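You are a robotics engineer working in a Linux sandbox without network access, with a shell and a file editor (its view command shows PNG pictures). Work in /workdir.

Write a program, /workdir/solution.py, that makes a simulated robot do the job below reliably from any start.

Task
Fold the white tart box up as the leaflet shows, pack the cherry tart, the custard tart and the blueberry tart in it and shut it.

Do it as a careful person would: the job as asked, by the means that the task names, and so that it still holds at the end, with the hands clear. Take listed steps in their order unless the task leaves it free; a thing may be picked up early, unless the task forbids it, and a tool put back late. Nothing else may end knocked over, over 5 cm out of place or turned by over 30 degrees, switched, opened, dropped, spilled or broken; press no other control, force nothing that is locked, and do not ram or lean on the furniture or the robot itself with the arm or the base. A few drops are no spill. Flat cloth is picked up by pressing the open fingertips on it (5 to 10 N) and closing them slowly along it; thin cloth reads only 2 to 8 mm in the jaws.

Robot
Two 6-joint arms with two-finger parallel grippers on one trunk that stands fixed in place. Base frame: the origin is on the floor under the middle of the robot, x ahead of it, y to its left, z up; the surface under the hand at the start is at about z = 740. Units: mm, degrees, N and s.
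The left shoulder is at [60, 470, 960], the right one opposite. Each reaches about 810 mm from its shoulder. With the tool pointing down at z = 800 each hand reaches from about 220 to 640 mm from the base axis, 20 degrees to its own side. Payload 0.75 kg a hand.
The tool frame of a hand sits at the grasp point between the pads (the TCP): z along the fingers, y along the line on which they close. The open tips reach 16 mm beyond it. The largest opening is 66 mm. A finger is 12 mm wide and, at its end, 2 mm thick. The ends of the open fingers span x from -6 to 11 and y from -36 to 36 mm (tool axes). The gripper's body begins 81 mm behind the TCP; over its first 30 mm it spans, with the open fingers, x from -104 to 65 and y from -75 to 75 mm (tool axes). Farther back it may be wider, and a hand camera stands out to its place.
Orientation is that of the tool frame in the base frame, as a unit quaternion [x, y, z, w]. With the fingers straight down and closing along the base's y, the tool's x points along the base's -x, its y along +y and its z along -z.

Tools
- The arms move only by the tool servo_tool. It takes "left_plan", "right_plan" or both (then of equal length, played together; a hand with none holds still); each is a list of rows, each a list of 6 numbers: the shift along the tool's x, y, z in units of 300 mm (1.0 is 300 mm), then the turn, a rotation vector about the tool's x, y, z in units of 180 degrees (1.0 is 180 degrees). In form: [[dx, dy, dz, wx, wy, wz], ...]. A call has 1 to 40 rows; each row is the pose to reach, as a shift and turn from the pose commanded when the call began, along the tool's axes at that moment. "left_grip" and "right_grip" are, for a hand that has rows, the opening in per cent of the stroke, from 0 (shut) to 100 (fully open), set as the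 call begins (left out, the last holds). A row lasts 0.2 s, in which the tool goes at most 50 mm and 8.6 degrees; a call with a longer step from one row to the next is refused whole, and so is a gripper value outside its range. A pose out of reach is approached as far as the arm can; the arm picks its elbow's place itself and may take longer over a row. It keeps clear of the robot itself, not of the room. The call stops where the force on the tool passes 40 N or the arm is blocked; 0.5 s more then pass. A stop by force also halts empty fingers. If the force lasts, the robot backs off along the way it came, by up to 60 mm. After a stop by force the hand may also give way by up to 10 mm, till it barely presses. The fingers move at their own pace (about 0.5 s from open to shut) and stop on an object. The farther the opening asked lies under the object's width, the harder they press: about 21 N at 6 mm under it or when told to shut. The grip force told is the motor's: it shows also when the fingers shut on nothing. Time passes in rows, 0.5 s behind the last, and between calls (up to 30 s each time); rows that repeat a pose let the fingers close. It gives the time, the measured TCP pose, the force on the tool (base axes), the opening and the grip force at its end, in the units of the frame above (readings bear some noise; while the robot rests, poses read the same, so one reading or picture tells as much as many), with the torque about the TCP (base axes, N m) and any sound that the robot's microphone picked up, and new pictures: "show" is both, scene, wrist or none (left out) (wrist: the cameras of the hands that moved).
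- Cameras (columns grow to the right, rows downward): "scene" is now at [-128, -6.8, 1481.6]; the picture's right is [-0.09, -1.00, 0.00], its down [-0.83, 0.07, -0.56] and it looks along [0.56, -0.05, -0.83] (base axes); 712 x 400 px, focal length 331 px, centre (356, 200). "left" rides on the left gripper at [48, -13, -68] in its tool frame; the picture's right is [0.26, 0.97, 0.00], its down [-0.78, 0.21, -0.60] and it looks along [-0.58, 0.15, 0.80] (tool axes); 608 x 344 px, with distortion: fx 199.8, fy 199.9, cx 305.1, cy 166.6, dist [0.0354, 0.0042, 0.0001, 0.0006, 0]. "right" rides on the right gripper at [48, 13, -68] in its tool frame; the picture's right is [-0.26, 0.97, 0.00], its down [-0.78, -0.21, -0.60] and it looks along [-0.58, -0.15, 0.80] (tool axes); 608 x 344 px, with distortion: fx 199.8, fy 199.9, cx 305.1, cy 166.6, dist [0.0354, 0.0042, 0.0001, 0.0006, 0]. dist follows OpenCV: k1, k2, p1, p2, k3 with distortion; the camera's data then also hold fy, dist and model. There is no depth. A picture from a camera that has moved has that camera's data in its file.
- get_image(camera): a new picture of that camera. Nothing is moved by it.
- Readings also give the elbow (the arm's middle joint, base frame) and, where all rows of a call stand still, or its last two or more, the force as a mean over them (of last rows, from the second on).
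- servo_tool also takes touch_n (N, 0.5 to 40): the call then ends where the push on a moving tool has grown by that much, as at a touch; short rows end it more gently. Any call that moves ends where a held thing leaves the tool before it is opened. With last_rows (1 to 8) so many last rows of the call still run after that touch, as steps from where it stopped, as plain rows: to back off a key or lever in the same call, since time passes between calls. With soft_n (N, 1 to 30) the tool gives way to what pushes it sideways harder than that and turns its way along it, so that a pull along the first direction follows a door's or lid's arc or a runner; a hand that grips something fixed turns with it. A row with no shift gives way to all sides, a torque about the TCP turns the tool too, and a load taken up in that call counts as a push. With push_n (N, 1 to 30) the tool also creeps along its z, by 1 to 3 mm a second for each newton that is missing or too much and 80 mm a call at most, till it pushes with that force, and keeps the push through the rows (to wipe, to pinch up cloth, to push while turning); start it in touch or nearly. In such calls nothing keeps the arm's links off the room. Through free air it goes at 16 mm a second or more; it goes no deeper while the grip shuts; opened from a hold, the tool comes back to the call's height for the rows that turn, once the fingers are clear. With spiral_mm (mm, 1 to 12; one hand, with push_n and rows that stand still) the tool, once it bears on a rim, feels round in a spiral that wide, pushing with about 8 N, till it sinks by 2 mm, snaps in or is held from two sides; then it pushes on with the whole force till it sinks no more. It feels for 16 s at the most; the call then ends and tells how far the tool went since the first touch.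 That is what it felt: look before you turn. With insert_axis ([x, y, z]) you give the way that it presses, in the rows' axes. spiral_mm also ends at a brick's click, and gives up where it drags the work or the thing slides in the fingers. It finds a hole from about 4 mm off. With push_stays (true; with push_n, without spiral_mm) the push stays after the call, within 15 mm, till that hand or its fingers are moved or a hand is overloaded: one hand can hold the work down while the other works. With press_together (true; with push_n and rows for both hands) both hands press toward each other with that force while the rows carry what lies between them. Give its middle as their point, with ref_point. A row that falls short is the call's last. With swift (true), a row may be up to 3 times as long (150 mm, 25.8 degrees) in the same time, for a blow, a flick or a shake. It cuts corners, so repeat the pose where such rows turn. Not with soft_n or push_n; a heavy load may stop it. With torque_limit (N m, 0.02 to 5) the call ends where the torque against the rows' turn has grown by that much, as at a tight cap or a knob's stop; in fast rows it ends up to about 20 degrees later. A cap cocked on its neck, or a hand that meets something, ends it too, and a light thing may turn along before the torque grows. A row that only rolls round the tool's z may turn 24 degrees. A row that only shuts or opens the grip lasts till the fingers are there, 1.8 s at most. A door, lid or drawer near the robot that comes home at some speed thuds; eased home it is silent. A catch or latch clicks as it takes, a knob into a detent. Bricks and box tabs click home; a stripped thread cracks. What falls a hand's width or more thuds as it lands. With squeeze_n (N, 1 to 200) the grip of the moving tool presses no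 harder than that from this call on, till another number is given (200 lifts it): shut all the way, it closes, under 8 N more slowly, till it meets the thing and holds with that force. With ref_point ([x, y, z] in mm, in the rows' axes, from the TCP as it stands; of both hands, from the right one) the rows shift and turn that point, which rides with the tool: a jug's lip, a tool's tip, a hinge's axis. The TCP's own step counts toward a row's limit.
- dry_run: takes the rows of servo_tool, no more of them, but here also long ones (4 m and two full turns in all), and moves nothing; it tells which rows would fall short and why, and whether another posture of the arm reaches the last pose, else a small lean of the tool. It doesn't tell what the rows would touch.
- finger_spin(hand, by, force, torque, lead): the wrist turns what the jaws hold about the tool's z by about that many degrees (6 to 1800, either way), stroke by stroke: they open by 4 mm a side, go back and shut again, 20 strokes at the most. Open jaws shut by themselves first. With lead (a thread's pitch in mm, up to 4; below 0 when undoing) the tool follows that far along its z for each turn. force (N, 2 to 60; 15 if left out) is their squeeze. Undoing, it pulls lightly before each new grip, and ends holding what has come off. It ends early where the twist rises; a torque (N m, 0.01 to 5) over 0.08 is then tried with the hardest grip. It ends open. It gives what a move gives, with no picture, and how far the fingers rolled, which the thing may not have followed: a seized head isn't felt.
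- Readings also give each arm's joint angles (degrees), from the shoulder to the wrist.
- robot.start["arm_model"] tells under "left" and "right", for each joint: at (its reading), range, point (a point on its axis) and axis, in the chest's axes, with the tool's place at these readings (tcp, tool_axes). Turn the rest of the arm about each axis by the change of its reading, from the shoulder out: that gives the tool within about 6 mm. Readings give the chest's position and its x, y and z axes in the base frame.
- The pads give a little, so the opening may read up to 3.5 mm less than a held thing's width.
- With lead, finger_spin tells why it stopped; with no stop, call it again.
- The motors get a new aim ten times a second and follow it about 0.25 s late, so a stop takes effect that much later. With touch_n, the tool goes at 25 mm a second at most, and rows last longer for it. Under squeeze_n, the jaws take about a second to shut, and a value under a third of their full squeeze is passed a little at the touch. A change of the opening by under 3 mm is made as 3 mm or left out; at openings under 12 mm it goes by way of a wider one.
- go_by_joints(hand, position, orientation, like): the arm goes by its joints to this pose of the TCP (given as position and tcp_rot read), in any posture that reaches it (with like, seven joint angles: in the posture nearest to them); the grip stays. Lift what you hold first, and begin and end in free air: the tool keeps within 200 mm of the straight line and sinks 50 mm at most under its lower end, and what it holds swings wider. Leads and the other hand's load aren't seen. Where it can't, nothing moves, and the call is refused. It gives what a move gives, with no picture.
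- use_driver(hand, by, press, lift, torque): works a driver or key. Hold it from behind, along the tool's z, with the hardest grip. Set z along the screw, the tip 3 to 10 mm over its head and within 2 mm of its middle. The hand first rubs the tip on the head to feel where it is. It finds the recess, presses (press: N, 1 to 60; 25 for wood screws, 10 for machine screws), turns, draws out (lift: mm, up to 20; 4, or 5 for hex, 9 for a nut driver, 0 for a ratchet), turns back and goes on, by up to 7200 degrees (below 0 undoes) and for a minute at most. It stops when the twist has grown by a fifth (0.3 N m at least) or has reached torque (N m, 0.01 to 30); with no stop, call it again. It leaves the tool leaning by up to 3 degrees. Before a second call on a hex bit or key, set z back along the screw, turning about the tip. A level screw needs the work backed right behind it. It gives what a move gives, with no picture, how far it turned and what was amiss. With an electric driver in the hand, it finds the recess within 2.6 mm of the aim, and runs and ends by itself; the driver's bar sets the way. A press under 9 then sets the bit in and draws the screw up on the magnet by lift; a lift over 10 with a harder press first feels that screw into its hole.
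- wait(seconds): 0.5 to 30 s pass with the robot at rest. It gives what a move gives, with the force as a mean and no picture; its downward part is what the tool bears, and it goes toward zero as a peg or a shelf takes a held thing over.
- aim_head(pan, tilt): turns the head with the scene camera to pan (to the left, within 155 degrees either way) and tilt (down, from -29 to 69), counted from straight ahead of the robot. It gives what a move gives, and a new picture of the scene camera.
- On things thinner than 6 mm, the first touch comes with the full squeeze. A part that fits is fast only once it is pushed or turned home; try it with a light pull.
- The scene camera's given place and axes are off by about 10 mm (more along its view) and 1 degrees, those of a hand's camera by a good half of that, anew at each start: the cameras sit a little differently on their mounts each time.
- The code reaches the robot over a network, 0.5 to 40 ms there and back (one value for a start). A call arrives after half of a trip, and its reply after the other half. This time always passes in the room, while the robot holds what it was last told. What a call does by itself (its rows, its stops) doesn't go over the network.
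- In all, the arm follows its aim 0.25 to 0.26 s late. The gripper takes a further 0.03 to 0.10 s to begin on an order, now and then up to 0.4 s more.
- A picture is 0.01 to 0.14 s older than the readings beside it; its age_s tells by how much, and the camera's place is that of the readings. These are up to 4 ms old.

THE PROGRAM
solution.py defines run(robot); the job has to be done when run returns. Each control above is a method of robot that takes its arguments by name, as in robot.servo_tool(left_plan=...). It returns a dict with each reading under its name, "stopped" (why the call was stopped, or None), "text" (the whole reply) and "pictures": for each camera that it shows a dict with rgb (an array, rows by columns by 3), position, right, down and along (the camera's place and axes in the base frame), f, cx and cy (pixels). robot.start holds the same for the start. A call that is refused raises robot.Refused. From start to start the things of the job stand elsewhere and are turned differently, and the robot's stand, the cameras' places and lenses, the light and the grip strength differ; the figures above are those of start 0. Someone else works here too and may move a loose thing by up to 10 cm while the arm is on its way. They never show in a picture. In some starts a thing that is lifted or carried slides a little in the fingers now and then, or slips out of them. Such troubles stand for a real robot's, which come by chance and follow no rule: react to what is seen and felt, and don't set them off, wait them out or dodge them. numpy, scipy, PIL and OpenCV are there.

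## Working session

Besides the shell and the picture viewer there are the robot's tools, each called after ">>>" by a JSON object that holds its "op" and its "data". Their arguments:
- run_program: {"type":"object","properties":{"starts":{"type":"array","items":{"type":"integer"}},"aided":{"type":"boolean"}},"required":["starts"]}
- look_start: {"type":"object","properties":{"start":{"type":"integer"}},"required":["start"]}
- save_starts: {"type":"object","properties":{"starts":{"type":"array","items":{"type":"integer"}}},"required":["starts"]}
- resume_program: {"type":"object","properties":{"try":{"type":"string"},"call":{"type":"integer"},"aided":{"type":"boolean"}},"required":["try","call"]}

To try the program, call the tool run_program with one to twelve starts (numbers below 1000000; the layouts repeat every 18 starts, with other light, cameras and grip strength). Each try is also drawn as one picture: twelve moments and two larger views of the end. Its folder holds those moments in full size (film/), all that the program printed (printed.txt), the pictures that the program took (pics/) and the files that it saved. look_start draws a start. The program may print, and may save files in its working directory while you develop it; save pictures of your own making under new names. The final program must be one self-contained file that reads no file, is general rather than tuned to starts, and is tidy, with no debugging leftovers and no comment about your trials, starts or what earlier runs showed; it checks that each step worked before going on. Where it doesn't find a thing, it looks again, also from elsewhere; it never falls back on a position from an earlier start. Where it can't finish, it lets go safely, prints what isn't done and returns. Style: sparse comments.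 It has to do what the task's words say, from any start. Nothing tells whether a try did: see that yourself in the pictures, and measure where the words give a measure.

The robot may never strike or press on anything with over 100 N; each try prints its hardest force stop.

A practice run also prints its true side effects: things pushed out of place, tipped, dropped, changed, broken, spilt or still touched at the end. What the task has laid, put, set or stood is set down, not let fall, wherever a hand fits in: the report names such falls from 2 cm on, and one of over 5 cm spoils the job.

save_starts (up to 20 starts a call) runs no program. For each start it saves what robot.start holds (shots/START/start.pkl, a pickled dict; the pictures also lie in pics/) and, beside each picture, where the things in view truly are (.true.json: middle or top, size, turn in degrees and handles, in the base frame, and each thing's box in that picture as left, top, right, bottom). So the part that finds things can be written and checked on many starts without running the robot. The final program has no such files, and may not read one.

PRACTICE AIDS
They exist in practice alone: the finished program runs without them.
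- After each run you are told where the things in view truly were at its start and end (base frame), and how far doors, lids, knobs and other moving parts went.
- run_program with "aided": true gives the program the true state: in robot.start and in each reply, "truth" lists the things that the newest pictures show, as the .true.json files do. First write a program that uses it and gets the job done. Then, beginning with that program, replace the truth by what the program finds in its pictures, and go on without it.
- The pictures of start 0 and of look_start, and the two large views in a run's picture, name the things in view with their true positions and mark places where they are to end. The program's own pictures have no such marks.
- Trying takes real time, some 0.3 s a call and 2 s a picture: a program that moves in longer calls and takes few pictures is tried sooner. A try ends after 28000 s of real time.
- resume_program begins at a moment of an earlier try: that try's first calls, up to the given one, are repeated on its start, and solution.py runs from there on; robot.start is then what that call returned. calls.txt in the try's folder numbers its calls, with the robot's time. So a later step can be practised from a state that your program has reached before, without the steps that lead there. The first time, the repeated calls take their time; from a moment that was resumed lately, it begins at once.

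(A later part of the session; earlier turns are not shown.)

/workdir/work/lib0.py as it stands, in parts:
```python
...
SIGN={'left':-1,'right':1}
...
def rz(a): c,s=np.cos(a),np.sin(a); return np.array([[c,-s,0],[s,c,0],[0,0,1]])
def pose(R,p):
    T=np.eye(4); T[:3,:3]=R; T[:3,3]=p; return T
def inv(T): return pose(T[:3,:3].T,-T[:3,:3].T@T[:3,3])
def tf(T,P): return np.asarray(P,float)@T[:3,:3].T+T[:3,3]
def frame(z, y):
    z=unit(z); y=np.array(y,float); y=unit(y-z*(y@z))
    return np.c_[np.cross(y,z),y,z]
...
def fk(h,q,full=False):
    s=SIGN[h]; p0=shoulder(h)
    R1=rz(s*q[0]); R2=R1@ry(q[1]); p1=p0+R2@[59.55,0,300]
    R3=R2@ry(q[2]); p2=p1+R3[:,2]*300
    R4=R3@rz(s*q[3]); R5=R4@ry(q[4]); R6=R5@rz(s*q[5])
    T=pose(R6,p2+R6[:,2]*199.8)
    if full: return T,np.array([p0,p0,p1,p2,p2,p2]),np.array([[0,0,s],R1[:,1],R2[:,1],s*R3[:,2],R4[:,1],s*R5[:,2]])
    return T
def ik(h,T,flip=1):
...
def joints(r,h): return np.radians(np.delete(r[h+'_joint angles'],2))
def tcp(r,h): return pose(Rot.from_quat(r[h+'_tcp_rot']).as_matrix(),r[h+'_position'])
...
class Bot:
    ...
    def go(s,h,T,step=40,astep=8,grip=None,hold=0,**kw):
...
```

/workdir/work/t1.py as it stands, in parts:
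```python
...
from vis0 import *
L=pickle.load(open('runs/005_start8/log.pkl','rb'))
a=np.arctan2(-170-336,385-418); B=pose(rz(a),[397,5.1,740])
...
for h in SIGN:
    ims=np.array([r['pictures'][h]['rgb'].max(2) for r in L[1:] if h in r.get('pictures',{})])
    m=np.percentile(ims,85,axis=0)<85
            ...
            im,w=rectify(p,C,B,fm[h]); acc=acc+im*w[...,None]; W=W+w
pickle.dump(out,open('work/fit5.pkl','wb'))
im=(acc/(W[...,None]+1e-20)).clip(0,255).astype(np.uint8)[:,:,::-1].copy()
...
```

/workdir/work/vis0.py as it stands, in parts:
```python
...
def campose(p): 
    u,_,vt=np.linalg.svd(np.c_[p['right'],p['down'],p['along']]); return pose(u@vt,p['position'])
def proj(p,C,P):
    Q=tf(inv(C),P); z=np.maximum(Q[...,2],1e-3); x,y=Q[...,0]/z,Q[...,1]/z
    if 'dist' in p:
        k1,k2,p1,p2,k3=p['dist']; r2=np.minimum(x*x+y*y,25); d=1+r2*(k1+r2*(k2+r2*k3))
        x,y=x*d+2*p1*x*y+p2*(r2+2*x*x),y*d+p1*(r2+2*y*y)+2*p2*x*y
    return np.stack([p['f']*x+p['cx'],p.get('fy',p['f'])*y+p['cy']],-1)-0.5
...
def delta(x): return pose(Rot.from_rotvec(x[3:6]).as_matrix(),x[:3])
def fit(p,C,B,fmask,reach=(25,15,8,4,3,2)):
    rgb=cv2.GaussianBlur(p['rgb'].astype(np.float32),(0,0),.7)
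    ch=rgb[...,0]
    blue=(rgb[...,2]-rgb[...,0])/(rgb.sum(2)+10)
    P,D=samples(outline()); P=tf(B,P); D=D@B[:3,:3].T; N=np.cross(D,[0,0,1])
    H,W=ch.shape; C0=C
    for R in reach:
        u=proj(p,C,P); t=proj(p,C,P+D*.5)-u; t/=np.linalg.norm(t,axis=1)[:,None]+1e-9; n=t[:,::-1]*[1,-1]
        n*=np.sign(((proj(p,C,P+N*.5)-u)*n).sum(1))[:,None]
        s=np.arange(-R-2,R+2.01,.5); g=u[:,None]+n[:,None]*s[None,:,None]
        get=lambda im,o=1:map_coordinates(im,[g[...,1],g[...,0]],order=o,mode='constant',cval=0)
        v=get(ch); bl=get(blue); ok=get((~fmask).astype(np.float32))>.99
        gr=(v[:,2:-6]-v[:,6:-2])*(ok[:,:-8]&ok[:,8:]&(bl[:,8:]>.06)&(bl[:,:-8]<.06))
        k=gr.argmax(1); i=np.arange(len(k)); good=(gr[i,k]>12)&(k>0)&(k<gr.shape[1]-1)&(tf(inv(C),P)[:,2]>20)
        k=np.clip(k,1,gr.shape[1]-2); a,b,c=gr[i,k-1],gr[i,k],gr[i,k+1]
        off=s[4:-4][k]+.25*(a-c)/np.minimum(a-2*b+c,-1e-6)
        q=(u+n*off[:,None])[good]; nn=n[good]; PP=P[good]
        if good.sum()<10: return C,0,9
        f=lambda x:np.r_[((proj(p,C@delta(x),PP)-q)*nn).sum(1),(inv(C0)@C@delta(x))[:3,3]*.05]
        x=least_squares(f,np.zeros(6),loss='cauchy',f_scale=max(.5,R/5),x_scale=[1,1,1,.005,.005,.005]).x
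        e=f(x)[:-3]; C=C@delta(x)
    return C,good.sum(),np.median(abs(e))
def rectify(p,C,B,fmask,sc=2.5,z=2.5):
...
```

View /workdir/work/a.png

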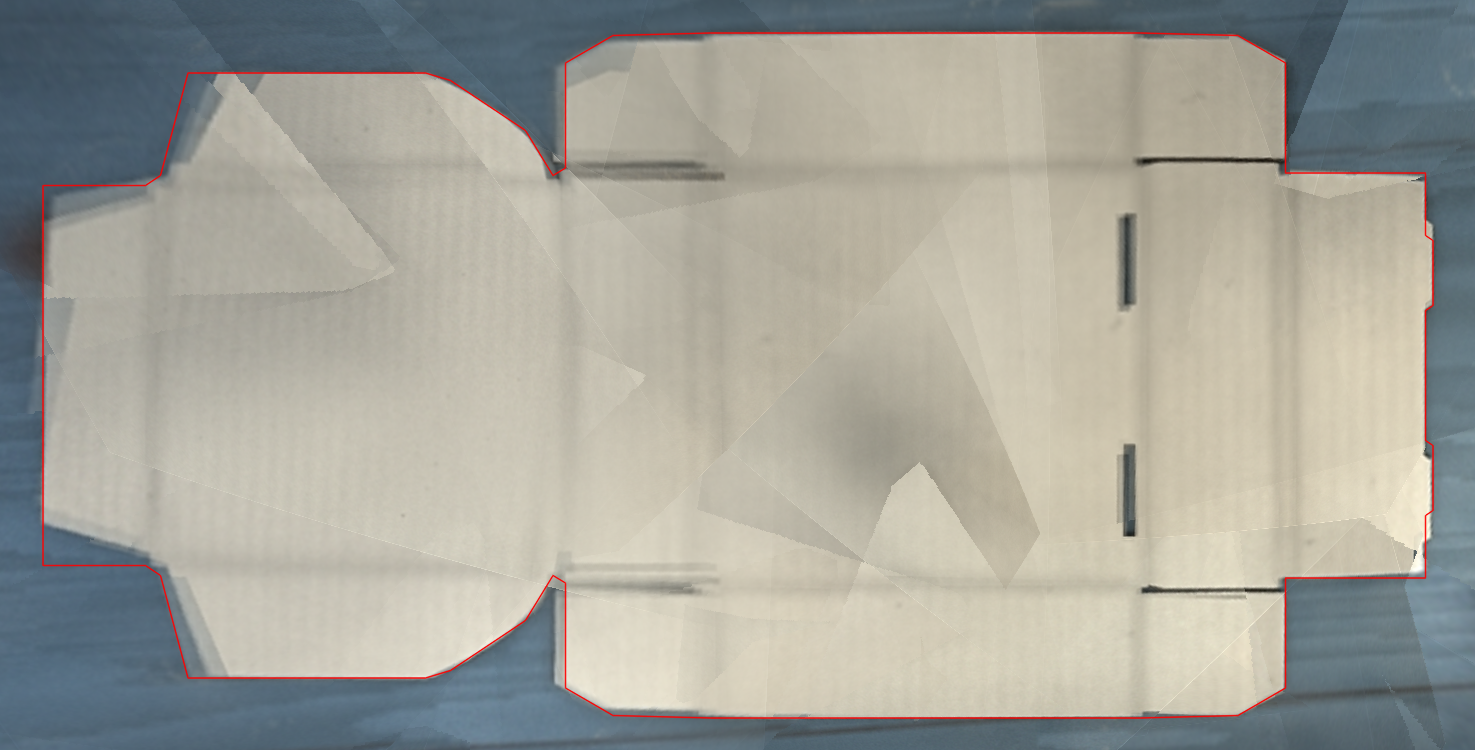

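```bash
cd /workdir; cat > work/t2.py <<'E'
import sys; sys.path.insert(0,'work')
from vis0 import *
from scipy.sparse import lil_matrix
L=pickle.load(open('runs/005_start8/log.pkl','rb'))
a=np.arctan2(-170-336,385-418); B=pose(rz(a),[397,5.1,740])
fm={}
for h in SIGN:
    ims=np.array([r['pictures'][h]['rgb'].max(2) for r in L[1:] if h in r.get('pictures',{})])
    fm[h]=cv2.dilate((np.percentile(ims,85,axis=0)<85).astype(np.uint8),np.ones((7,7)))>0
out=pickle.load(open('work/fit5.pkl','rb'))
# segments (x0,y0,x1,y1,kind) kind e: edge with outside on right; v: valley; fixed flag
S=[[200,0,200,26,'e'],[202.5,30,202.5,58,'e'],[200,64,200,80,'e'],[199,81,146,81,'e'],[144,86,144,124,'e'],[143,125,126,135,'e'],[123,135,88,135,'e'],[84,137,0,137,'e'],[0,137,-84,137,'e'],
[-88,135,-123,135,'e'],[-126,135,-143,125,'e'],[-144,124,-144,88,'e'],[-149,83,-160,98,'e'],[-161,99,-175,110,'e'],[-176,111,-192,119,'e'],[-198,121,-282,121,'e'],[-286,119,-303,84,'e'],[-313,72,-351,60,'e'],[-353,56,-353,0,'e'],
[88,85,141,85,'v'],[-90,85,-141,85,'v'],[82,29,82,63,'v'],[-80,84,80,84,'c'],[89.1,0,89.1,25,'c'],[-89,0,-89,78,'c'],[-142,0,-142,76,'c'],[-310.4,0,-310.4,70,'c'],[-160,79.4,-300,79.4,'c'],[85.7,90,85.7,132,'c'],[-85.7,90,-85.7,132,'c']]
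G=np.array([s[:4] for s in S],float); K=[s[4] for s in S]
Cs=[o[2] for o in out]
Nn=np.c_[G[:,3]-G[:,1],G[:,0]-G[:,2]]; Nn/=np.linalg.norm(Nn,axis=1)[:,None]
def pts(G,k,t,sg):
    P=G[k,:2]*(1-t[:,None])+G[k,2:]*t[:,None]; P[:,1]*=sg; return tf(B,np.c_[P,np.full(len(P),2.6)])
kk=[];tt=[]
for k,g in enumerate(G):
    n=int(np.hypot(*(g[2:]-g[:2]))/3); kk+=[k]*n; tt+=list((np.arange(n)+.5)/n)
kk=np.array(kk*2);tt=np.array(tt*2);sg=np.repeat([1,-1],len(kk)//2); kind=np.array(K)[kk]
for R in (14,10,6,4,3,2,2):
    obs=[]
    for (i,h,_,_,_),C in zip(out,Cs):
        p=L[i]['pictures'][h]; rgb=cv2.GaussianBlur(p['rgb'].astype(np.float32),(0,0),.7); blue=(rgb[...,2]-rgb[...,0])/(rgb.sum(2)+10)
        P=pts(G,kk,tt,sg); u=proj(p,C,P); t=proj(p,C,pts(G,kk,tt+.01,sg))-u; t/=np.linalg.norm(t,axis=1)[:,None]+1e-9; n=t[:,::-1]*[1,-1]
        uo=proj(p,C,pts(G+np.c_[Nn,Nn],kk,tt,sg))-u; pxmm=(uo*n).sum(1); n*=np.sign(pxmm)[:,None]; pxmm=abs(pxmm)
        s=np.arange(-R-8,R+8.01,.5); g=u[:,None]+n[:,None]*s[None,:,None]
        get=lambda im:map_coordinates(im,[g[...,1],g[...,0]],order=1,mode='constant',cval=0)
        v=get(rgb[...,0]); bl=get(blue); ok=get((~fm[h]).astype(np.float32))>.99
        sh=lambda a,d:a[:,16+d:a.shape[1]-16+d]
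        ge=(sh(v,-2)-sh(v,2))*(sh(ok,-4)&sh(ok,4)&(sh(bl,4)>.06)&(sh(bl,-4)<.06))/12
        from scipy.ndimage import gaussian_filter1d as gf
        v2=gf(v,3,axis=1); okk=sh(ok,-16)&sh(ok,16)&(sh(bl,16)<.04)&(sh(bl,-16)<.04)
        gv=(np.minimum(sh(v2,-12),sh(v2,12))-sh(v2,0))*okk
        gr=np.where((kind=='e')[:,None],ge,np.where((kind=='v')[:,None],gv/15,gv/3*(R<7)))
        k=gr.argmax(1); ii=np.arange(len(k)); good=(gr[ii,k]>1)&(k>0)&(k<gr.shape[1]-1)&(tf(inv(C),P)[:,2]>20)&(pxmm>.25)
        k=np.clip(k,1,gr.shape[1]-2); a_,b,c=gr[ii,k-1],gr[ii,k],gr[ii,k+1]
        off=s[16:-16][k]+.25*(a_-c)/np.minimum(a_-2*b+c,-1e-6)
        obs.append((p,good,(u+n*off[:,None])[good],n[good]))
    free=np.array([k!='c' for k in K])*1.
    def geo(x): d=x[:2*len(G)].reshape(-1,2)*free[:,None]; return G+np.c_[Nn*d[:,:1],Nn*d[:,1:]]
    def f(x):
        G2=geo(x); e=[x[:2*len(G)]*.02]
        for j,(p,good,q,n) in enumerate(obs):
            y=x[2*len(G)+6*j:][:6]
            e.append(((proj(p,Cs[j]@delta(y),pts(G2,kk[good],tt[good],sg[good]))-q)*n).sum(1)*np.where(kind[good]=='c',.5,1)); e.append(y[:3]*.05)
        return np.concatenate(e)
    nx=2*len(G)+6*len(obs); x=np.zeros(nx)
    for it in range(4):
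        e=f(x); st=np.r_[np.full(2*len(G),1e-3),np.tile([1e-3]*3+[1e-5]*3,len(obs))]
        J=np.array([(f(x+np.eye(nx)[j]*st[j])-e)/st[j] for j in range(nx)]).T
        w=1/(1+(e/max(.4,R/5))**2); x-=np.linalg.solve(J.T@(J*w[:,None]),J.T@(w*e))
    G=geo(x); Cs=[C@delta(x[2*len(G)+6*j:][:6]) for j,C in enumerate(Cs)]
    print(R,len(e),np.median(abs(f(x))))
for g,k in zip(G,K): print(k,g,end=';')
acc=0;W=0
out=[(i,h,C,o[1].sum(),0) for (i,h,_,_,_),C,o in zip(out,Cs,obs)]
pickle.dump(out,open('work/fit5b.pkl','wb'))
for i,h,C,_,_ in out:
    im,w=rectify(L[i]['pictures'][h],C,B,fm[h]); acc=acc+im*w[...,None]; W=W+w
im=(acc/(W[...,None]+1e-20)).clip(0,255).astype(np.uint8)[:,:,::-1].copy()
for g in G: cv2.polylines(im,[np.round(((g.reshape(2,2)*[1,-1]+[370,150])*2.5)*16).astype(np.int32)],False,(0,0,255),1,cv2.LINE_AA,4)
cv2.imwrite('work/a.png',im)
E
time python3 work/t2.py
```

```text
14 5621 0.5543714827778494
10 5589 0.11629946372485403
6 11058 0.2569933595344007
4 11152 0.1450631537288466
3 11141 0.1441141399305051
2 11050 0.13638884228217363
2 11047 0.14046952146894037
e [200.1   0.  200.1  26. ];e [203.   30.  202.9  58. ];e [199.9  64.  199.7  80. ];e [199.   78.7 146.   81.3];e [145.5  86.  145.5 124. ];e [143.6 126.  125.9 134.9];e [123.  135.1  88.  135.1];e [ 84.  137.1   0.  137.3];e [  0.  137.3 -84.  137. ];e [ -88.   135.1 -123.   135.3];e [-126.1  135.1 -143.8  126.4];e [-146.1  124.  -146.1   88. ];e [-147.8   83.9 -157.9   99.5];e [-159.5  100.8 -173.7  111.6];e [-175.2  112.5 -191.   121. ];e [-198.   124.6 -282.   124.9];e [-288.5  120.2 -302.9   83.9];e [-313.7   74.3 -352.4   64.4];e [-356.2   56.  -356.1    0. ];v [ 88.   86.2 141.   86.4];v [ -90.    85.5 -141.    85.8];v [82.5 29.  82.5 63. ];c [-80.  84.  80.  84.];c [89.1  0.  89.1 25. ];c [-89.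   0. -89.  78.];c [-142.    0. -142.   76.];c [-310.4    0.  -310.4   70. ];c [-160.    79.4 -300.    79.4];c [ 85.7  90.   85.7 132. ];c [-85.7  90.  -85.7 132. ];
real	0m30.253s
user	0m32.587s
sys	0m0.771s
```

View /workdir/work/a.png

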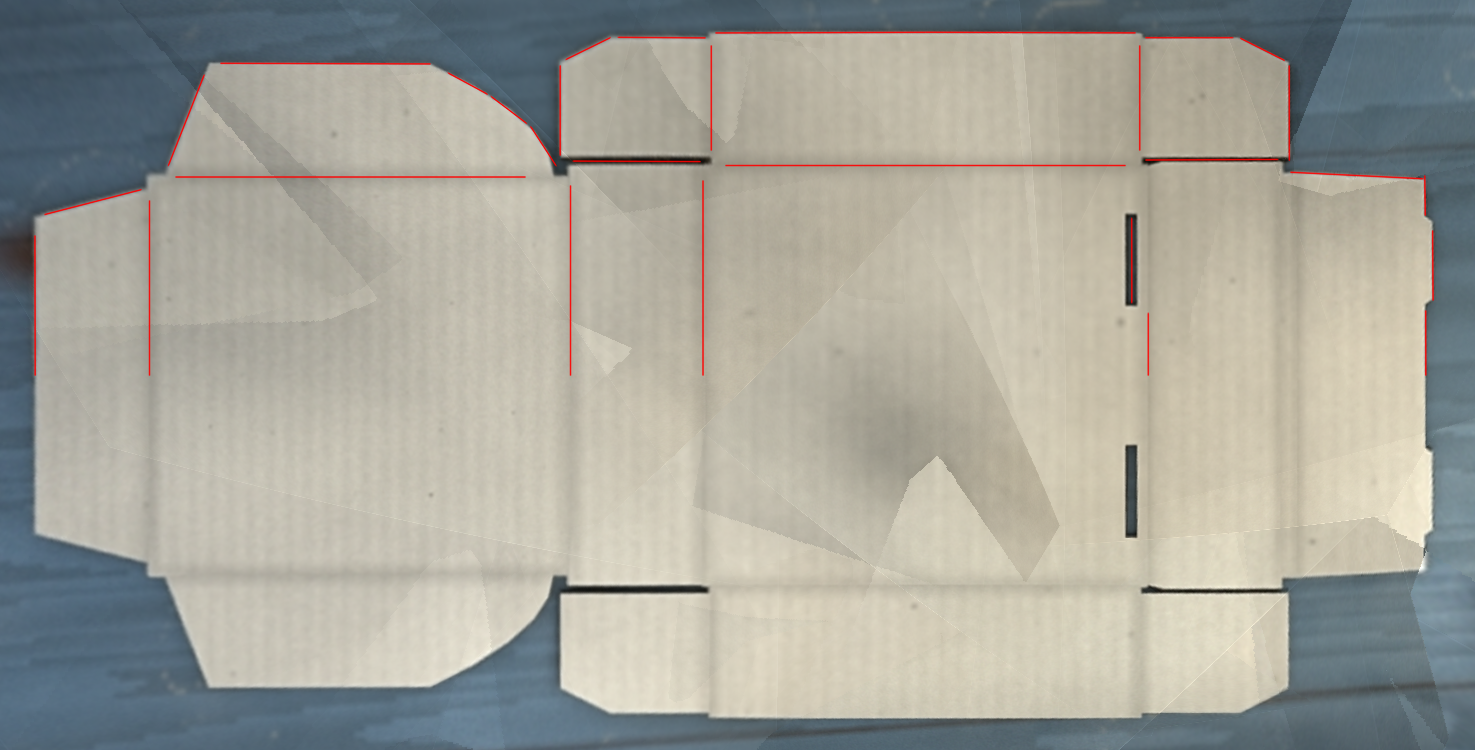

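```bash
cd /workdir
cat > work/t3.py <<'E'
import sys; sys.path.insert(0,'work')
from vis0 import *
L=pickle.load(open('runs/005_start8/log.pkl','rb'))
out=pickle.load(open('work/fit5b.pkl','rb'))
np.set_printoptions(precision=2)
for h in SIGN:
    D=[]
    for i,hh,C,n,_ in out:
        if hh!=h: continue
        r=L[i]; T=tcp(r,h); q=ik(h,T); M=inv(T)@campose(r['pictures'][h]); qp=joints(L[i-1],h)
        D.append((i,q,M,C,np.sign(q-qp),n))
    print(h,D[0][2][:3])
    def grav(q):
        T,P,A=fk(h,q,True); pts=[(P[0]+P[2])/2,(P[2]+P[3])/2,tf(T,[-8,0,-130])]; m=[.8,.8,.9]
        first=[1,2,5]
        return np.array([sum(mm*A[j]@np.cross(p-P[j],[0,0,-9.81]) for p,mm,f in zip(pts,m,first) if j<=f)/1000 for j in range(6)])
    for mode in ('off','off+grav','off+grav+back'):
        def f(x,raw=False):
            e=[]
            for i,q,M,C,sg,n in D:
                dq=x[:6]+('grav' in mode)*x[12:18]*grav(q)+('back' in mode)*x[18:24]*sg
                Tm=fk(h,q+np.radians(dq)); Cm=Tm@M@delta(np.r_[x[6:9],np.radians(x[9:12])])
                Mi=inv(M@delta(np.r_[x[6:9],np.radians(x[9:12])])); Tt=C@Mi
                e.append(np.r_[Tt[:3,3]-Tm[:3,3],3*np.degrees(Rot.from_matrix(C[:3,:3]@Cm[:3,:3].T).as_rotvec())])
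            if raw: return np.array(e)
            return np.r_[np.ravel(e),x[:6]/4,x[6:9]/4,x[9:12]/.6,x[12:18]/2,x[18:24]/2]
        x=least_squares(f,np.zeros(24),loss='soft_l1').x
        print(mode,x.reshape(4,6)); e=f(x,True); print(' rms',np.sqrt((e**2).mean(0))/[1,1,1,3,3,3],'med',np.median(abs(e),0)/[1,1,1,3,3,3])
    print(np.c_[[d[0] for d in D],e/[1,1,1,3,3,3],[d[5] for d in D]])
E
python3 work/t3.py
```

```text
left [[  0.26  -0.78  -0.58  47.48]
 [  0.97   0.21   0.15 -13.42]
 [ -0.    -0.6    0.8  -68.19]]
off [[ 0.93  0.6  -0.65 -3.42  0.47 -0.46]
 [-2.79 -0.39  1.7  -0.36  0.22  0.27]
 [ 0.    0.    0.    0.    0.    0.  ]
 [ 0.    0.    0.    0.    0.    0.  ]]
 rms [0.83 0.7  0.72 0.19 0.21 0.09] med [0.58 0.46 0.54 0.12 0.15 0.08]
off+grav [[ 0.92  1.39 -0.8  -3.39  0.55 -0.51]
 [-2.41  0.33  0.6  -0.31  0.16  0.21]
 [-0.   -0.07 -0.03  0.22  0.05  0.32]
 [ 0.    0.    0.    0.    0.    0.  ]]
 rms [0.82 0.59 0.51 0.16 0.18 0.1 ] med [0.64 0.39 0.2  0.1  0.14 0.09]
off+grav+back [[ 0.91  1.25 -0.51 -3.46  0.49 -0.49]
 [-2.13  0.35  0.47 -0.3   0.2   0.23]
 [ 0.   -0.05 -0.12 -0.49  0.25  0.35]
 [-0.04 -0.04 -0.03 -0.09 -0.01 -0.02]]
 rms [0.76 0.48 0.54 0.15 0.18 0.09] med [0.69 0.46 0.25 0.11 0.13 0.05]
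[[  1.     1.22   0.43   0.06   0.11   0.27  -0.1  292.  ]
 [  2.     0.52  -0.64  -0.08   0.11   0.13  -0.05 274.  ]
 [  3.    -0.08   0.04  -0.43   0.06   0.02   0.03 551.  ]
 [  4.     0.96  -0.12   1.51   0.18   0.11   0.2  194.  ]
 [  5.     0.24  -0.73  -0.22   0.16   0.13   0.09 410.  ]
 [  6.     1.32  -0.49  -0.52   0.17   0.25  -0.16 481.  ]
 [  7.    -0.53  -0.83   0.22   0.37  -0.25  -0.05 368.  ]
 [  8.    -0.74   0.52   0.29   0.04  -0.32   0.07 337.  ]
 [  9.    -0.9    0.06   0.18   0.    -0.     0.02 283.  ]
 [ 10.    -0.8    0.31  -0.61  -0.06  -0.2    0.   464.  ]
 [ 11.     0.2   -0.59   0.13  -0.02   0.14  -0.   471.  ]
 [ 12.     0.12   0.08   0.64   0.1    0.12   0.04 348.  ]
 [ 13.    -0.64  -0.13  -0.2    0.23   0.08   0.14 484.  ]
 [ 14.     0.97  -0.63   0.54   0.03   0.19  -0.01 344.  ]]
right [[ -0.26  -0.78  -0.58  47.68]
 [  0.97  -0.2   -0.15  12.34]
 [  0.    -0.6    0.8  -68.35]]
off [[-1.31  0.59 -0.68  2.54  1.56 -1.44]
 [-3.34  4.31  3.56  0.   -0.7  -0.36]
 [ 0.    0.    0.    0.    0.    0.  ]
 [ 0.    0.    0.    0.    0.    0.  ]]
 rms [0.5  0.77 0.36 0.16 0.17 0.18] med [0.39 0.58 0.22 0.1  0.09 0.06]
off+grav [[-1.31  1.1  -1.33  2.53  1.46 -1.46]
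 [-3.43  4.5   3.38  0.02 -0.72 -0.36]
 [-0.   -0.06  0.19 -0.44  0.33  0.22]
 [ 0.    0.    0.    0.    0.    0.  ]]
 rms [0.4  0.72 0.3  0.17 0.17 0.17] med [0.29 0.45 0.19 0.07 0.07 0.07]
off+grav+back [[-1.31  0.99 -1.34  2.54  1.46 -1.48]
 [-3.49  4.41  3.44  0.04 -0.72 -0.36]
 [ 0.   -0.05  0.19 -0.57  0.31  0.27]
 [ 0.01 -0.    0.02 -0.04 -0.   -0.01]]
 rms [0.36 0.71 0.31 0.17 0.18 0.17] med [0.28 0.43 0.15 0.09 0.06 0.07]
[[ 16.    -0.16   1.71  -0.09  -0.05   0.06   0.   417.  ]
 [ 17.     0.29  -0.74   0.2   -0.08  -0.03   0.07 383.  ]
 [ 18.     0.51  -0.49   0.21  -0.13   0.09   0.12 418.  ]
 [ 19.    -0.19   0.12   0.5   -0.18   0.06  -0.13 296.  ]
 [ 20.    -0.27   0.84  -0.32   0.    -0.04  -0.04 439.  ]
 [ 21.    -0.16   0.05   0.08   0.04  -0.24  -0.02 473.  ]
 [ 22.    -0.34  -0.14  -0.43  -0.1   -0.05   0.02 603.  ]
 [ 23.     0.58   1.22   0.03   0.01   0.04  -0.   482.  ]
 [ 24.     0.56  -0.65  -0.04   0.02   0.18   0.1  362.  ]
 [ 25.     0.27  -0.22  -0.36  -0.15  -0.02   0.08 548.  ]
 [ 26.    -0.35   0.09  -0.01   0.04  -0.12  -0.04 469.  ]
 [ 27.     0.2   -0.37   0.75   0.37   0.44   0.57 247.  ]
 [ 28.     0.53   0.61   0.1   -0.38   0.32   0.08 226.  ]
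 [ 29.     0.25  -0.18   0.07  -0.1    0.07  -0.07 239.  ]]
```

```bash
cd /workdir
cat > work/t4.py <<'E'
import sys; sys.path.insert(0,'work')
from vis0 import *
def ray(p,u,v): return campose(p)[:3,:3]@[(u-p['cx'])/p['f'],(v-p['cy'])/p['f'],1]
for i,pts in ((5,[(958-712,972-800),(799-712,1100-800),(1330-712,1135-800)]),(1,[(1215-712,213),(1336-712,357),(800-712,348)]),(11,[(937-712,1020-800),(798-712,1165-800)]),(15,[(868-712,599-400),(768-712,780-400),(1370-712,652-400)]),(8,[(555,650-400),(668,790-400)])):
    p=pickle.load(open(f'shots/{i}/start.pkl','rb'))['pictures']['scene']
    for u,v in pts:
        d=ray(p,u,v); print(i,[ (p['position']+d*(z-p['position'][2])/d[2]) for z in (833,)])
E
python3 work/t4.py
cat >> work/lib0.py <<'E'
def grav(h,q):
    T,P,A=fk(h,q,True); pts=[(P[0]+P[2])/2,(P[2]+P[3])/2,tf(T,[-8,0,-130])]
    return np.array([sum(m*A[j]@np.cross(p-P[j],[0,0,-9.81]) for p,m,f in zip(pts,[.8,.8,.9],[1,2,5]) if j<=f)/1000 for j in range(6)])
E
cat work/lib0.py > solution.py; cat >> solution.py <<'E'

def run(robot):
    b=Bot(robot)
    # left gripper posed before the right camera
    Rr=frame([0.1,0.75,-0.62],[1,0,0]); 
    if Rr[2,0]<0: Rr=Rr@rz(np.pi)
    Rr=frame([0.3,0.9,-0.1],[0,0,1])@rz(-np.pi/2)
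    Rr=frame([0.35,0.8,-0.55],[-1,0,0])
    print(Rr, np.degrees(ik('right',pose(Rr,[420,-130,900]))))
    b.go('left',pose(frame([0,0,-1],[0,1,0]),[420,90,950]))
    b.go('right',pose(Rr,[400,-110,880]))
    for g in (100,0):
        for a in ((0,45,90,135,180) if g else (180,90,0)):
            r=b.go('left',pose(frame([0,0,-1],[0,1,0])@rz(np.radians(a-90)),[440,70,880]),grip=g,hold=3)
            r=robot.get_image(camera='right'); r2=robot.get_image(camera='left')
            b.last['pictures']={'right':r['pictures']['right'],'left':r2['pictures']['left']}
            print(r.keys() if a==0 and g else '',b.last['left_gripper_width'],np.degrees(joints(b.last,'left')))
    pickle.dump(b.log,open('log.pkl','wb'))
E
```

```text
5 [array([179.9, 516.9, 833. ])]
5 [array([-226.8,  597.8,  833. ])]
5 [array([ 190.9, -353.4,  833. ])]
1 [array([ 159.2, -626.3,  833. ])]
1 [array([-242.6, -602. ,  833. ])]
1 [array([200.9, 465.6, 833. ])]
11 [array([168.7, 613.1, 833. ])]
11 [array([-264.6,  620.8,  833. ])]
15 [array([169.8, 579.9, 833. ])]
15 [array([-242.8,  592.3,  833. ])]
15 [array([ 144.7, -707. ,  833. ])]
8 [array([ 184.6, -601.4,  833. ])]
8 [array([-124.4, -600.7,  833. ])]
```

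>>> {"op": "run_program", "data": {"starts": [8]}}

```text
start 8: the program ran to its end; ended at 27 s after 26 calls; force stops 0; side effects: none; picture: runs/006_start8/film.png
truly, at the start (base frame, mm): white tart box middle [397.0, 5.0, 741.0], turned -4.0 degrees; cherry tart middle [278.0, -252.0, 751.0], turned 103.0 degrees; white tart box inside top [397.0, 6.0, 743.0], turned -4.0 degrees; custard tart middle [487.0, -296.0, 751.0], turned 114.0 degrees; blueberry tart middle [589.0, -265.0, 751.0], turned 117.0 degrees; white tart box left side middle [286.0, 12.0, 741.0], turned to -0.0 degrees (shut 90.0, open 0.0); white tart box left back ear middle [294.0, 127.0, 741.0], turned to 0.0 degrees (shut 90.0, open 0.0); white tart box left front ear middle [279.0, -103.0, 741.0], turned to -0.0 degrees (shut 90.0, open 0.0); white tart box back wall middle [404.0, 120.0, 741.0], turned to -0.0 degrees (shut 90.0, open 0.0); white tart box inner wall middle [385.0, -170.0, 741.0], turned to -0.0 degrees (shut 90.0, open 0.0); white tart box front wall middle [389.0, -111.0, 741.0], turned to -0.0 degrees (shut 90.0, open 0.0); white tart box wall top middle [387.0, -141.0, 741.0], turned to -0.0 degrees (shut 90.0, open 0.0); white tart box left lid wing middle [312.0, 240.0, 741.0], turned to 0.0 degrees (shut 90.0, open 0.0); white tart box right side middle [507.0, -3.0, 741.0], turned to -0.0 degrees (shut 90.0, open 0.0); white tart box lid middle [411.0, 230.0, 741.0], turned to 0.0 degrees (shut 90.0, open 0.0); white tart box right back ear middle [514.0, 112.0, 741.0], turned to 0.0 degrees (shut 90.0, open 0.0)
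truly, at the end (base frame, mm): white tart box middle [397.0, 5.0, 741.0], turned -4.0 degrees; cherry tart middle [278.0, -252.0, 751.0], turned 103.0 degrees; white tart box inside top [397.0, 6.0, 743.0], turned -4.0 degrees; custard tart middle [487.0, -296.0, 751.0], turned 114.0 degrees; white tart box front wall middle [389.0, -111.0, 741.0], turned to -0.0 degrees (shut 90.0, open 0.0); white tart box wall top middle [387.0, -141.0, 741.0], turned to -0.0 degrees (shut 90.0, open 0.0); white tart box back wall middle [404.0, 120.0, 741.0], turned to -0.0 degrees (shut 90.0, open 0.0); white tart box inner wall middle [385.0, -170.0, 741.0], turned to -0.0 degrees (shut 90.0, open 0.0); white tart box right back ear middle [514.0, 112.0, 741.0], turned to 0.0 degrees (shut 90.0, open 0.0); white tart box right front ear middle [499.0, -118.0, 741.0], turned to -0.0 degrees (shut 90.0, open 0.0); white tart box right side middle [507.0, -3.0, 741.0], turned to -0.0 degrees (shut 90.0, open 0.0); white tart box left front ear middle [279.0, -103.0, 741.0], turned to -0.0 degrees (shut 90.0, open 0.0); white tart box left back ear middle [294.0, 127.0, 741.0], turned to 0.0 degrees (shut 90.0, open 0.0); white tart box lid middle [411.0, 230.0, 741.0], turned to 0.0 degrees (shut 90.0, open 0.0); white tart box left side middle [286.0, 12.0, 741.0], turned to -0.0 degrees (shut 90.0, open 0.0); white tart box right lid wing middle [512.0, 227.0, 741.0], turned to 0.0 degrees (shut 90.0, open 0.0)
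truly, parts that move: white tart box left side turns from 90 (shut) to 0 (open) degrees: -0 at the start, -0 to -0 on the way, -0 at the end; white tart box left back ear turns from 90 (shut) to 0 (open) degrees: 0 at the start, 0 to 0 on the way, 0 at the end; white tart box left front ear turns from 90 (shut) to 0 (open) degrees: -0 at the start, -0 to -0 on the way, -0 at the end; white tart box back wall turns from 90 (shut) to 0 (open) degrees: -0 at the start, -0 to -0 on the way, -0 at the end; white tart box inner wall turns from 90 (shut) to 0 (open) degrees: -0 at the start, -0 to -0 on the way, -0 at the end; white tart box front wall turns from 90 (shut) to 0 (open) degrees: -0 at the start, -0 to -0 on the way, -0 at the end; white tart box wall top turns from 90 (shut) to 0 (open) degrees: -0 at the start, -0 to -0 on the way, -0 at the end; white tart box left lid wing turns from 90 (shut) to 0 (open) degrees: 0 at the start, 0 to 0 on the way, 0 at the end
[[-0.  -0.9  0.3]
 [-0.6  0.3  0.8]
 [-0.8 -0.2 -0.5]] [  32.4   17.1  120.9  109.1   30.1 -144.7]
dict_keys(['stopped', 'text', 'taken', 'pictures']) 66.0 [ 46.4  45.2  53.7   0.2  81.  136.4]
 66.0 [46.4 45.3 53.6  0.2 81.  91.7]
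 66.0 [46.4 45.4 53.5  0.2 81.1 46.8]
 66.0 [46.4 45.4 53.5  0.2 81.1  1.8]
 66.0 [ 46.4  45.4  53.5   0.2  81.1 -43.4]
 0.0 [ 46.4  45.4  53.4   0.2  81.1 -43.4]
 0.0 [46.5 45.5 53.6  0.2 80.9 46.2]
 0.0 [ 46.4  45.5  53.3   0.3  81.2 136. ]
```

```bash
cd /workdir; python3 -c "
import cv2,numpy as np,pickle
L=pickle.load(open('runs/006_start8/log.pkl','rb'))
ims=[r['pictures']['right']['rgb'][:,:,::-1] for r in L[3:]]
ims=[cv2.rotate(((i/255.)**.6*255).astype(np.uint8),cv2.ROTATE_180) for i in ims]
cv2.imwrite('work/a.png',np.vstack([np.hstack(ims[j*2:j*2+2]) for j in range(4)]))
"
```

```text
(no output)
```

View /workdir/work/a.png

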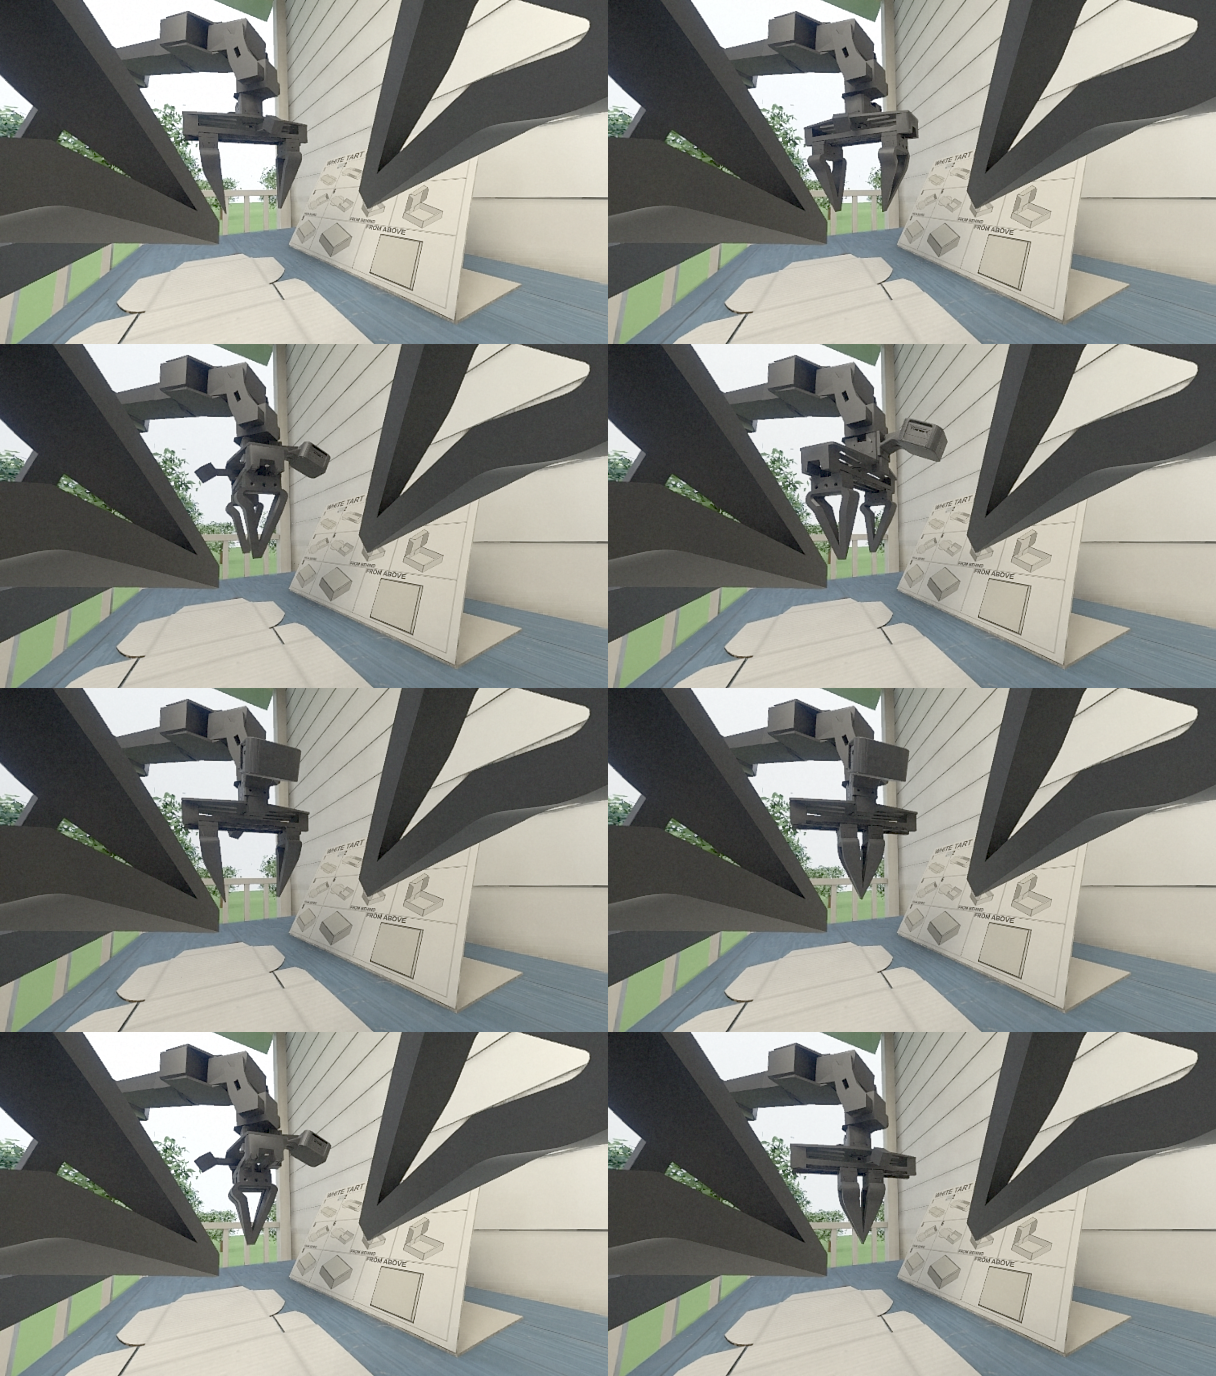

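```bash
cd /workdir; cat >> work/lib0.py <<'E'
CAL8={'left':([0.92,1.39,-0.8,-3.39,0.55,-0.51],[-2.41,0.33,0.6,-0.31,0.16,0.21],[0,-0.07,-0.03,0.22,0.05,0.32]),
      'right':([-1.31,1.1,-1.33,2.53,1.46,-1.46],[-3.43,4.5,3.38,0.02,-0.72,-0.36],[0,-0.06,0.19,-0.44,0.33,0.22])}
def dq(h,q,cal=CAL8): return np.radians(np.array(cal[h][0])+np.array(cal[h][2])*grav(h,q))
def true_tcp(r,h,cal=CAL8):
    q=ik(h,tcp(r,h),1 if r[h+'_joint angles'][5]>0 else -1); return fk(h,q+dq(h,q,cal))
E
cat >> work/vis0.py <<'E'
def true_cam(r,h,p,cal=CAL8):
    m=np.array(cal[h][1]); return true_tcp(r,h,cal)@inv(tcp(r,h))@campose(p)@delta(np.r_[m[:3],np.radians(m[3:])])
E
cat > work/t5.py <<'E'
import sys; sys.path.insert(0,'work')
from vis0 import *
L=pickle.load(open('runs/006_start8/log.pkl','rb'))
ims=[]
for i,ax,off in ((9,0,-3),(10,1,0),(3,1,3)):
    r=L[i]; p=r['pictures']['right']; C=true_cam(r,'right',p); T=true_tcp(r,'left')
    print(tf(inv(T),C[:3,3]))
    U,Z=np.meshgrid(np.arange(-120,90,.4),np.arange(-230,30,.4))
    P=np.dstack([U,U*0+off,Z]) if ax==0 else np.dstack([U*0+off,U,Z])
    u=proj(p,C,tf(T,P)).astype(np.float32)
    im=cv2.remap(p['rgb'],u[...,0],u[...,1],cv2.INTER_CUBIC)[:,:,::-1]; im=((im/255.)**.6*255).astype(np.uint8).copy()
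    for g in range(-120,90,20): cv2.line(im,(int((g+120)*2.5),0),(int((g+120)*2.5),2000),(0,0,255) if g==0 else (0,200,0)); cv2.putText(im,str(g),(int((g+120)*2.5),10),0,.35,(0,0,255))
    for g in range(-220,30,20): cv2.line(im,(0,int((g+230)*2.5)),(2000,int((g+230)*2.5)),(0,0,255) if g==0 else (0,200,0)); cv2.putText(im,str(g),(0,int((g+230)*2.5)),0,.35,(0,0,255))
    ims.append(im)
cv2.imwrite('work/a.png',np.hstack(ims))
E
python3 work/t5.py
```

```text
[  51.  -260.9  -15.6]
[261.   50.2 -15. ]
[262.7  52.7 -14.4]
```

View /workdir/work/a.png

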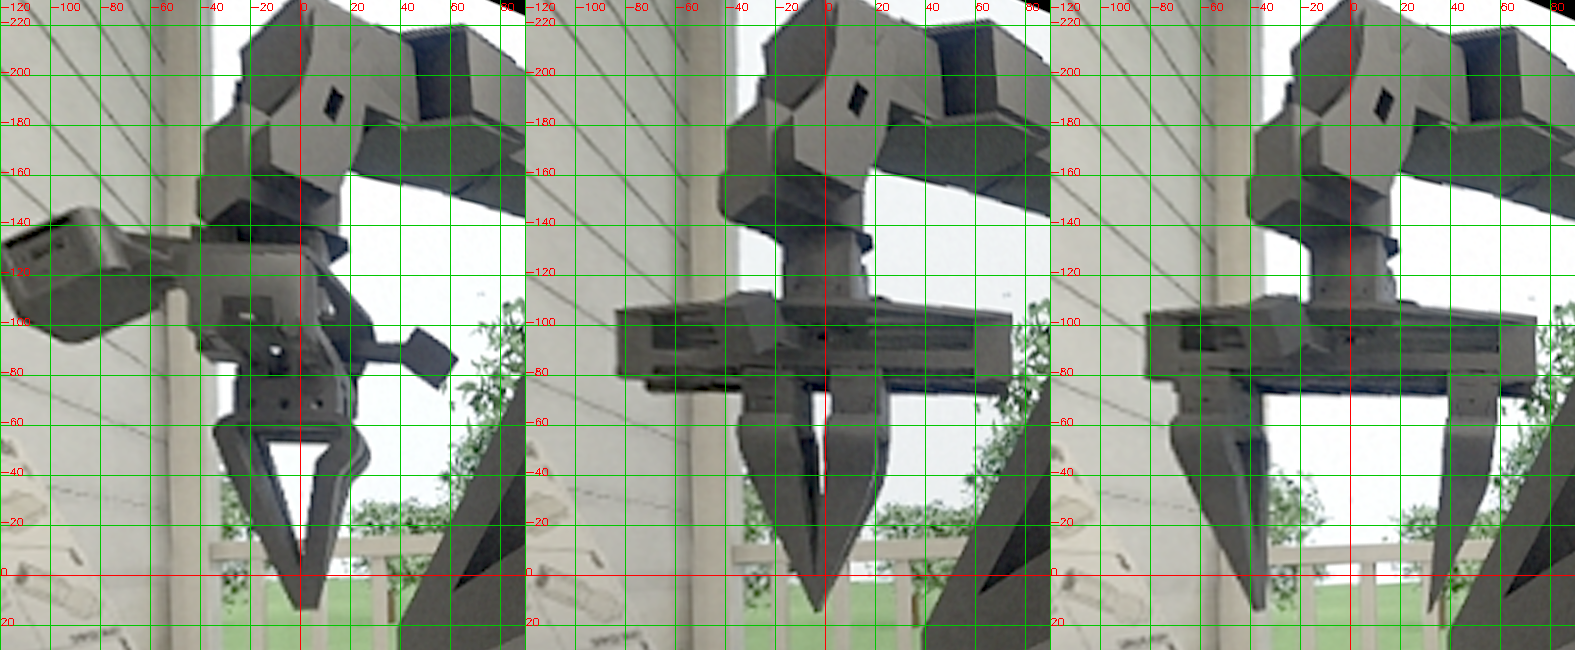

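```bash
cd /workdir
cat > work/t6.py <<'E'
import sys; sys.path.insert(0,'work')
from vis0 import *
np.set_printoptions(precision=2)
L=pickle.load(open('runs/005_start8/log.pkl','rb'))
for h in SIGN:
    E=[];S=[];G=[];F=[]
    for i,r in enumerate(L[1:],1):
        if h not in r.get('pictures',{}): continue
        Tc=r['cmd'][h]; T0=L[i-1]['cmd'][h] if i>1 else tcp(L[0],h)
        D=inv(T0)@Tc; Tp=T0@pose(Rot.from_rotvec(Rot.from_matrix(D[:3,:3]).as_rotvec()*.85).as_matrix(),D[:3,3]*.85)
        qc=ik(h,Tc); q=ik(h,tcp(r,h)); E.append(np.degrees(q-qc)); S.append(np.degrees(qc-ik(h,Tp))); G.append(grav(h,q))
        T,P,A=fk(h,q,True); J=np.r_[np.cross(A,T[:3,3]-P).T/1000,A.T]; F.append(J.T@np.r_[r[h+'_force'],r[h+'_wrist_torque']])
    E,S,G,F=map(np.array,(E,S,G,F))
    for j in range(6):
        s=np.clip(S[:,j]/1,-1,1)
        A=np.c_[np.ones(len(E)),s,G[:,j]]; c=np.linalg.lstsq(A,E[:,j],rcond=1e-3)[0]; c2=np.linalg.lstsq(np.c_[np.ones(len(E)),E[:,j],G[:,j]],F[:,j],rcond=1e-3)[0]
        print(h,j,'const,fric,grav',c,'res',np.std(A@c-E[:,j]).round(2),'G',G[:,j].mean().round(2),'| tau vs err',c2,np.std(np.c_[np.ones(len(E)),E[:,j],G[:,j]]@c2-F[:,j]).round(2))
E
python3 work/t6.py
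```

```text
left 0 const,fric,grav [-0.06 -0.11  0.  ] res 0.18 G 0.0 | tau vs err [ 0.16 -0.06  0.  ] 0.38
left 1 const,fric,grav [-0.33 -0.7   0.06] res 0.25 G 6.97 | tau vs err [-0.1   0.32  0.03] 0.28
left 2 const,fric,grav [ 0.65 -0.51 -0.18] res 0.26 G 3.34 | tau vs err [-2.13  1.18  0.63] 0.48
left 3 const,fric,grav [ 0.49 -0.12  0.55] res 0.36 G -0.04 | tau vs err [0.03 0.04 0.12] 0.07
left 4 const,fric,grav [ 0.22 -0.48 -0.61] res 0.18 G 0.11 | tau vs err [ 0.26 -0.34 -1.08] 0.5
left 5 const,fric,grav [-0.45 -0.19  9.64] res 0.31 G 0.01 | tau vs err [0.01 0.03 0.07] 0.03
right 0 const,fric,grav [-0.04  0.01  0.  ] res 0.08 G 0.0 | tau vs err [-0.12 -0.58  0.  ] 0.31
right 1 const,fric,grav [ 0.26 -0.8   0.1 ] res 0.41 G 8.68 | tau vs err [ 0.63 -0.24 -0.01] 0.46
right 2 const,fric,grav [-1.69 -0.03  0.4 ] res 0.56 G 3.64 | tau vs err [-7.2   0.06  2.01] 0.85
right 3 const,fric,grav [-0.66 -0.14  1.2 ] res 0.22 G -0.05 | tau vs err [ 0.1   0.2  -0.42] 0.1
right 4 const,fric,grav [ 0.29 -0.05 -0.44] res 0.32 G 0.13 | tau vs err [-0.03  0.    1.03] 0.8
right 5 const,fric,grav [ 0.15 -0.18 -0.65] res 0.24 G -0.0 | tau vs err [-0.   -0.04 -0.67] 0.02
```

```bash
cd /workdir; cat work/lib0.py > solution.py; cat >> solution.py <<'E'

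def run(robot):
    b=Bot(robot); h='right'
    R=frame([0,0,-1],[0,1,0]); p=np.array([400,-100,800.])
    b.go('left',pose(R,[330,350,950]))
    b.go(h,pose(R,p),grip=0,hold=2)
    def rep(tag):
        r=b.last; q=ik(h,tcp(r,h)); print(tag,tcp(r,h)[:3,3]-b.cmd[h][:3,3],np.round(np.degrees(q-ik(h,b.cmd[h])),1),np.array(r.get(h+'_mean force',r[h+'_force'])),'tip %.1f'%(tf(true_tcp(r,h),[2.5,0,15.5])[2]-742.6))
    rep('0')
    b.last=robot.wait(seconds=3); rep('wait')
    for d,n in (([0,0,4],4),([0,0,-4],4),([4,0,0],3),([-4,0,0],3),([0,4,0],3),([0,-4,0],3)):
        for k in range(n):
            p=p+d; b.go(h,pose(R,p)); rep(d)
    p[2]=782; b.go(h,pose(R,p),step=10); rep('low')
    for k in range(10):
        p[2]-=4; b.go(h,pose(R,p),hold=2); rep(p[2])
    for k in range(6):
        p[2]+=6; b.go(h,pose(R,p),hold=2); rep(p[2])
E
```

```text
(no output)
```

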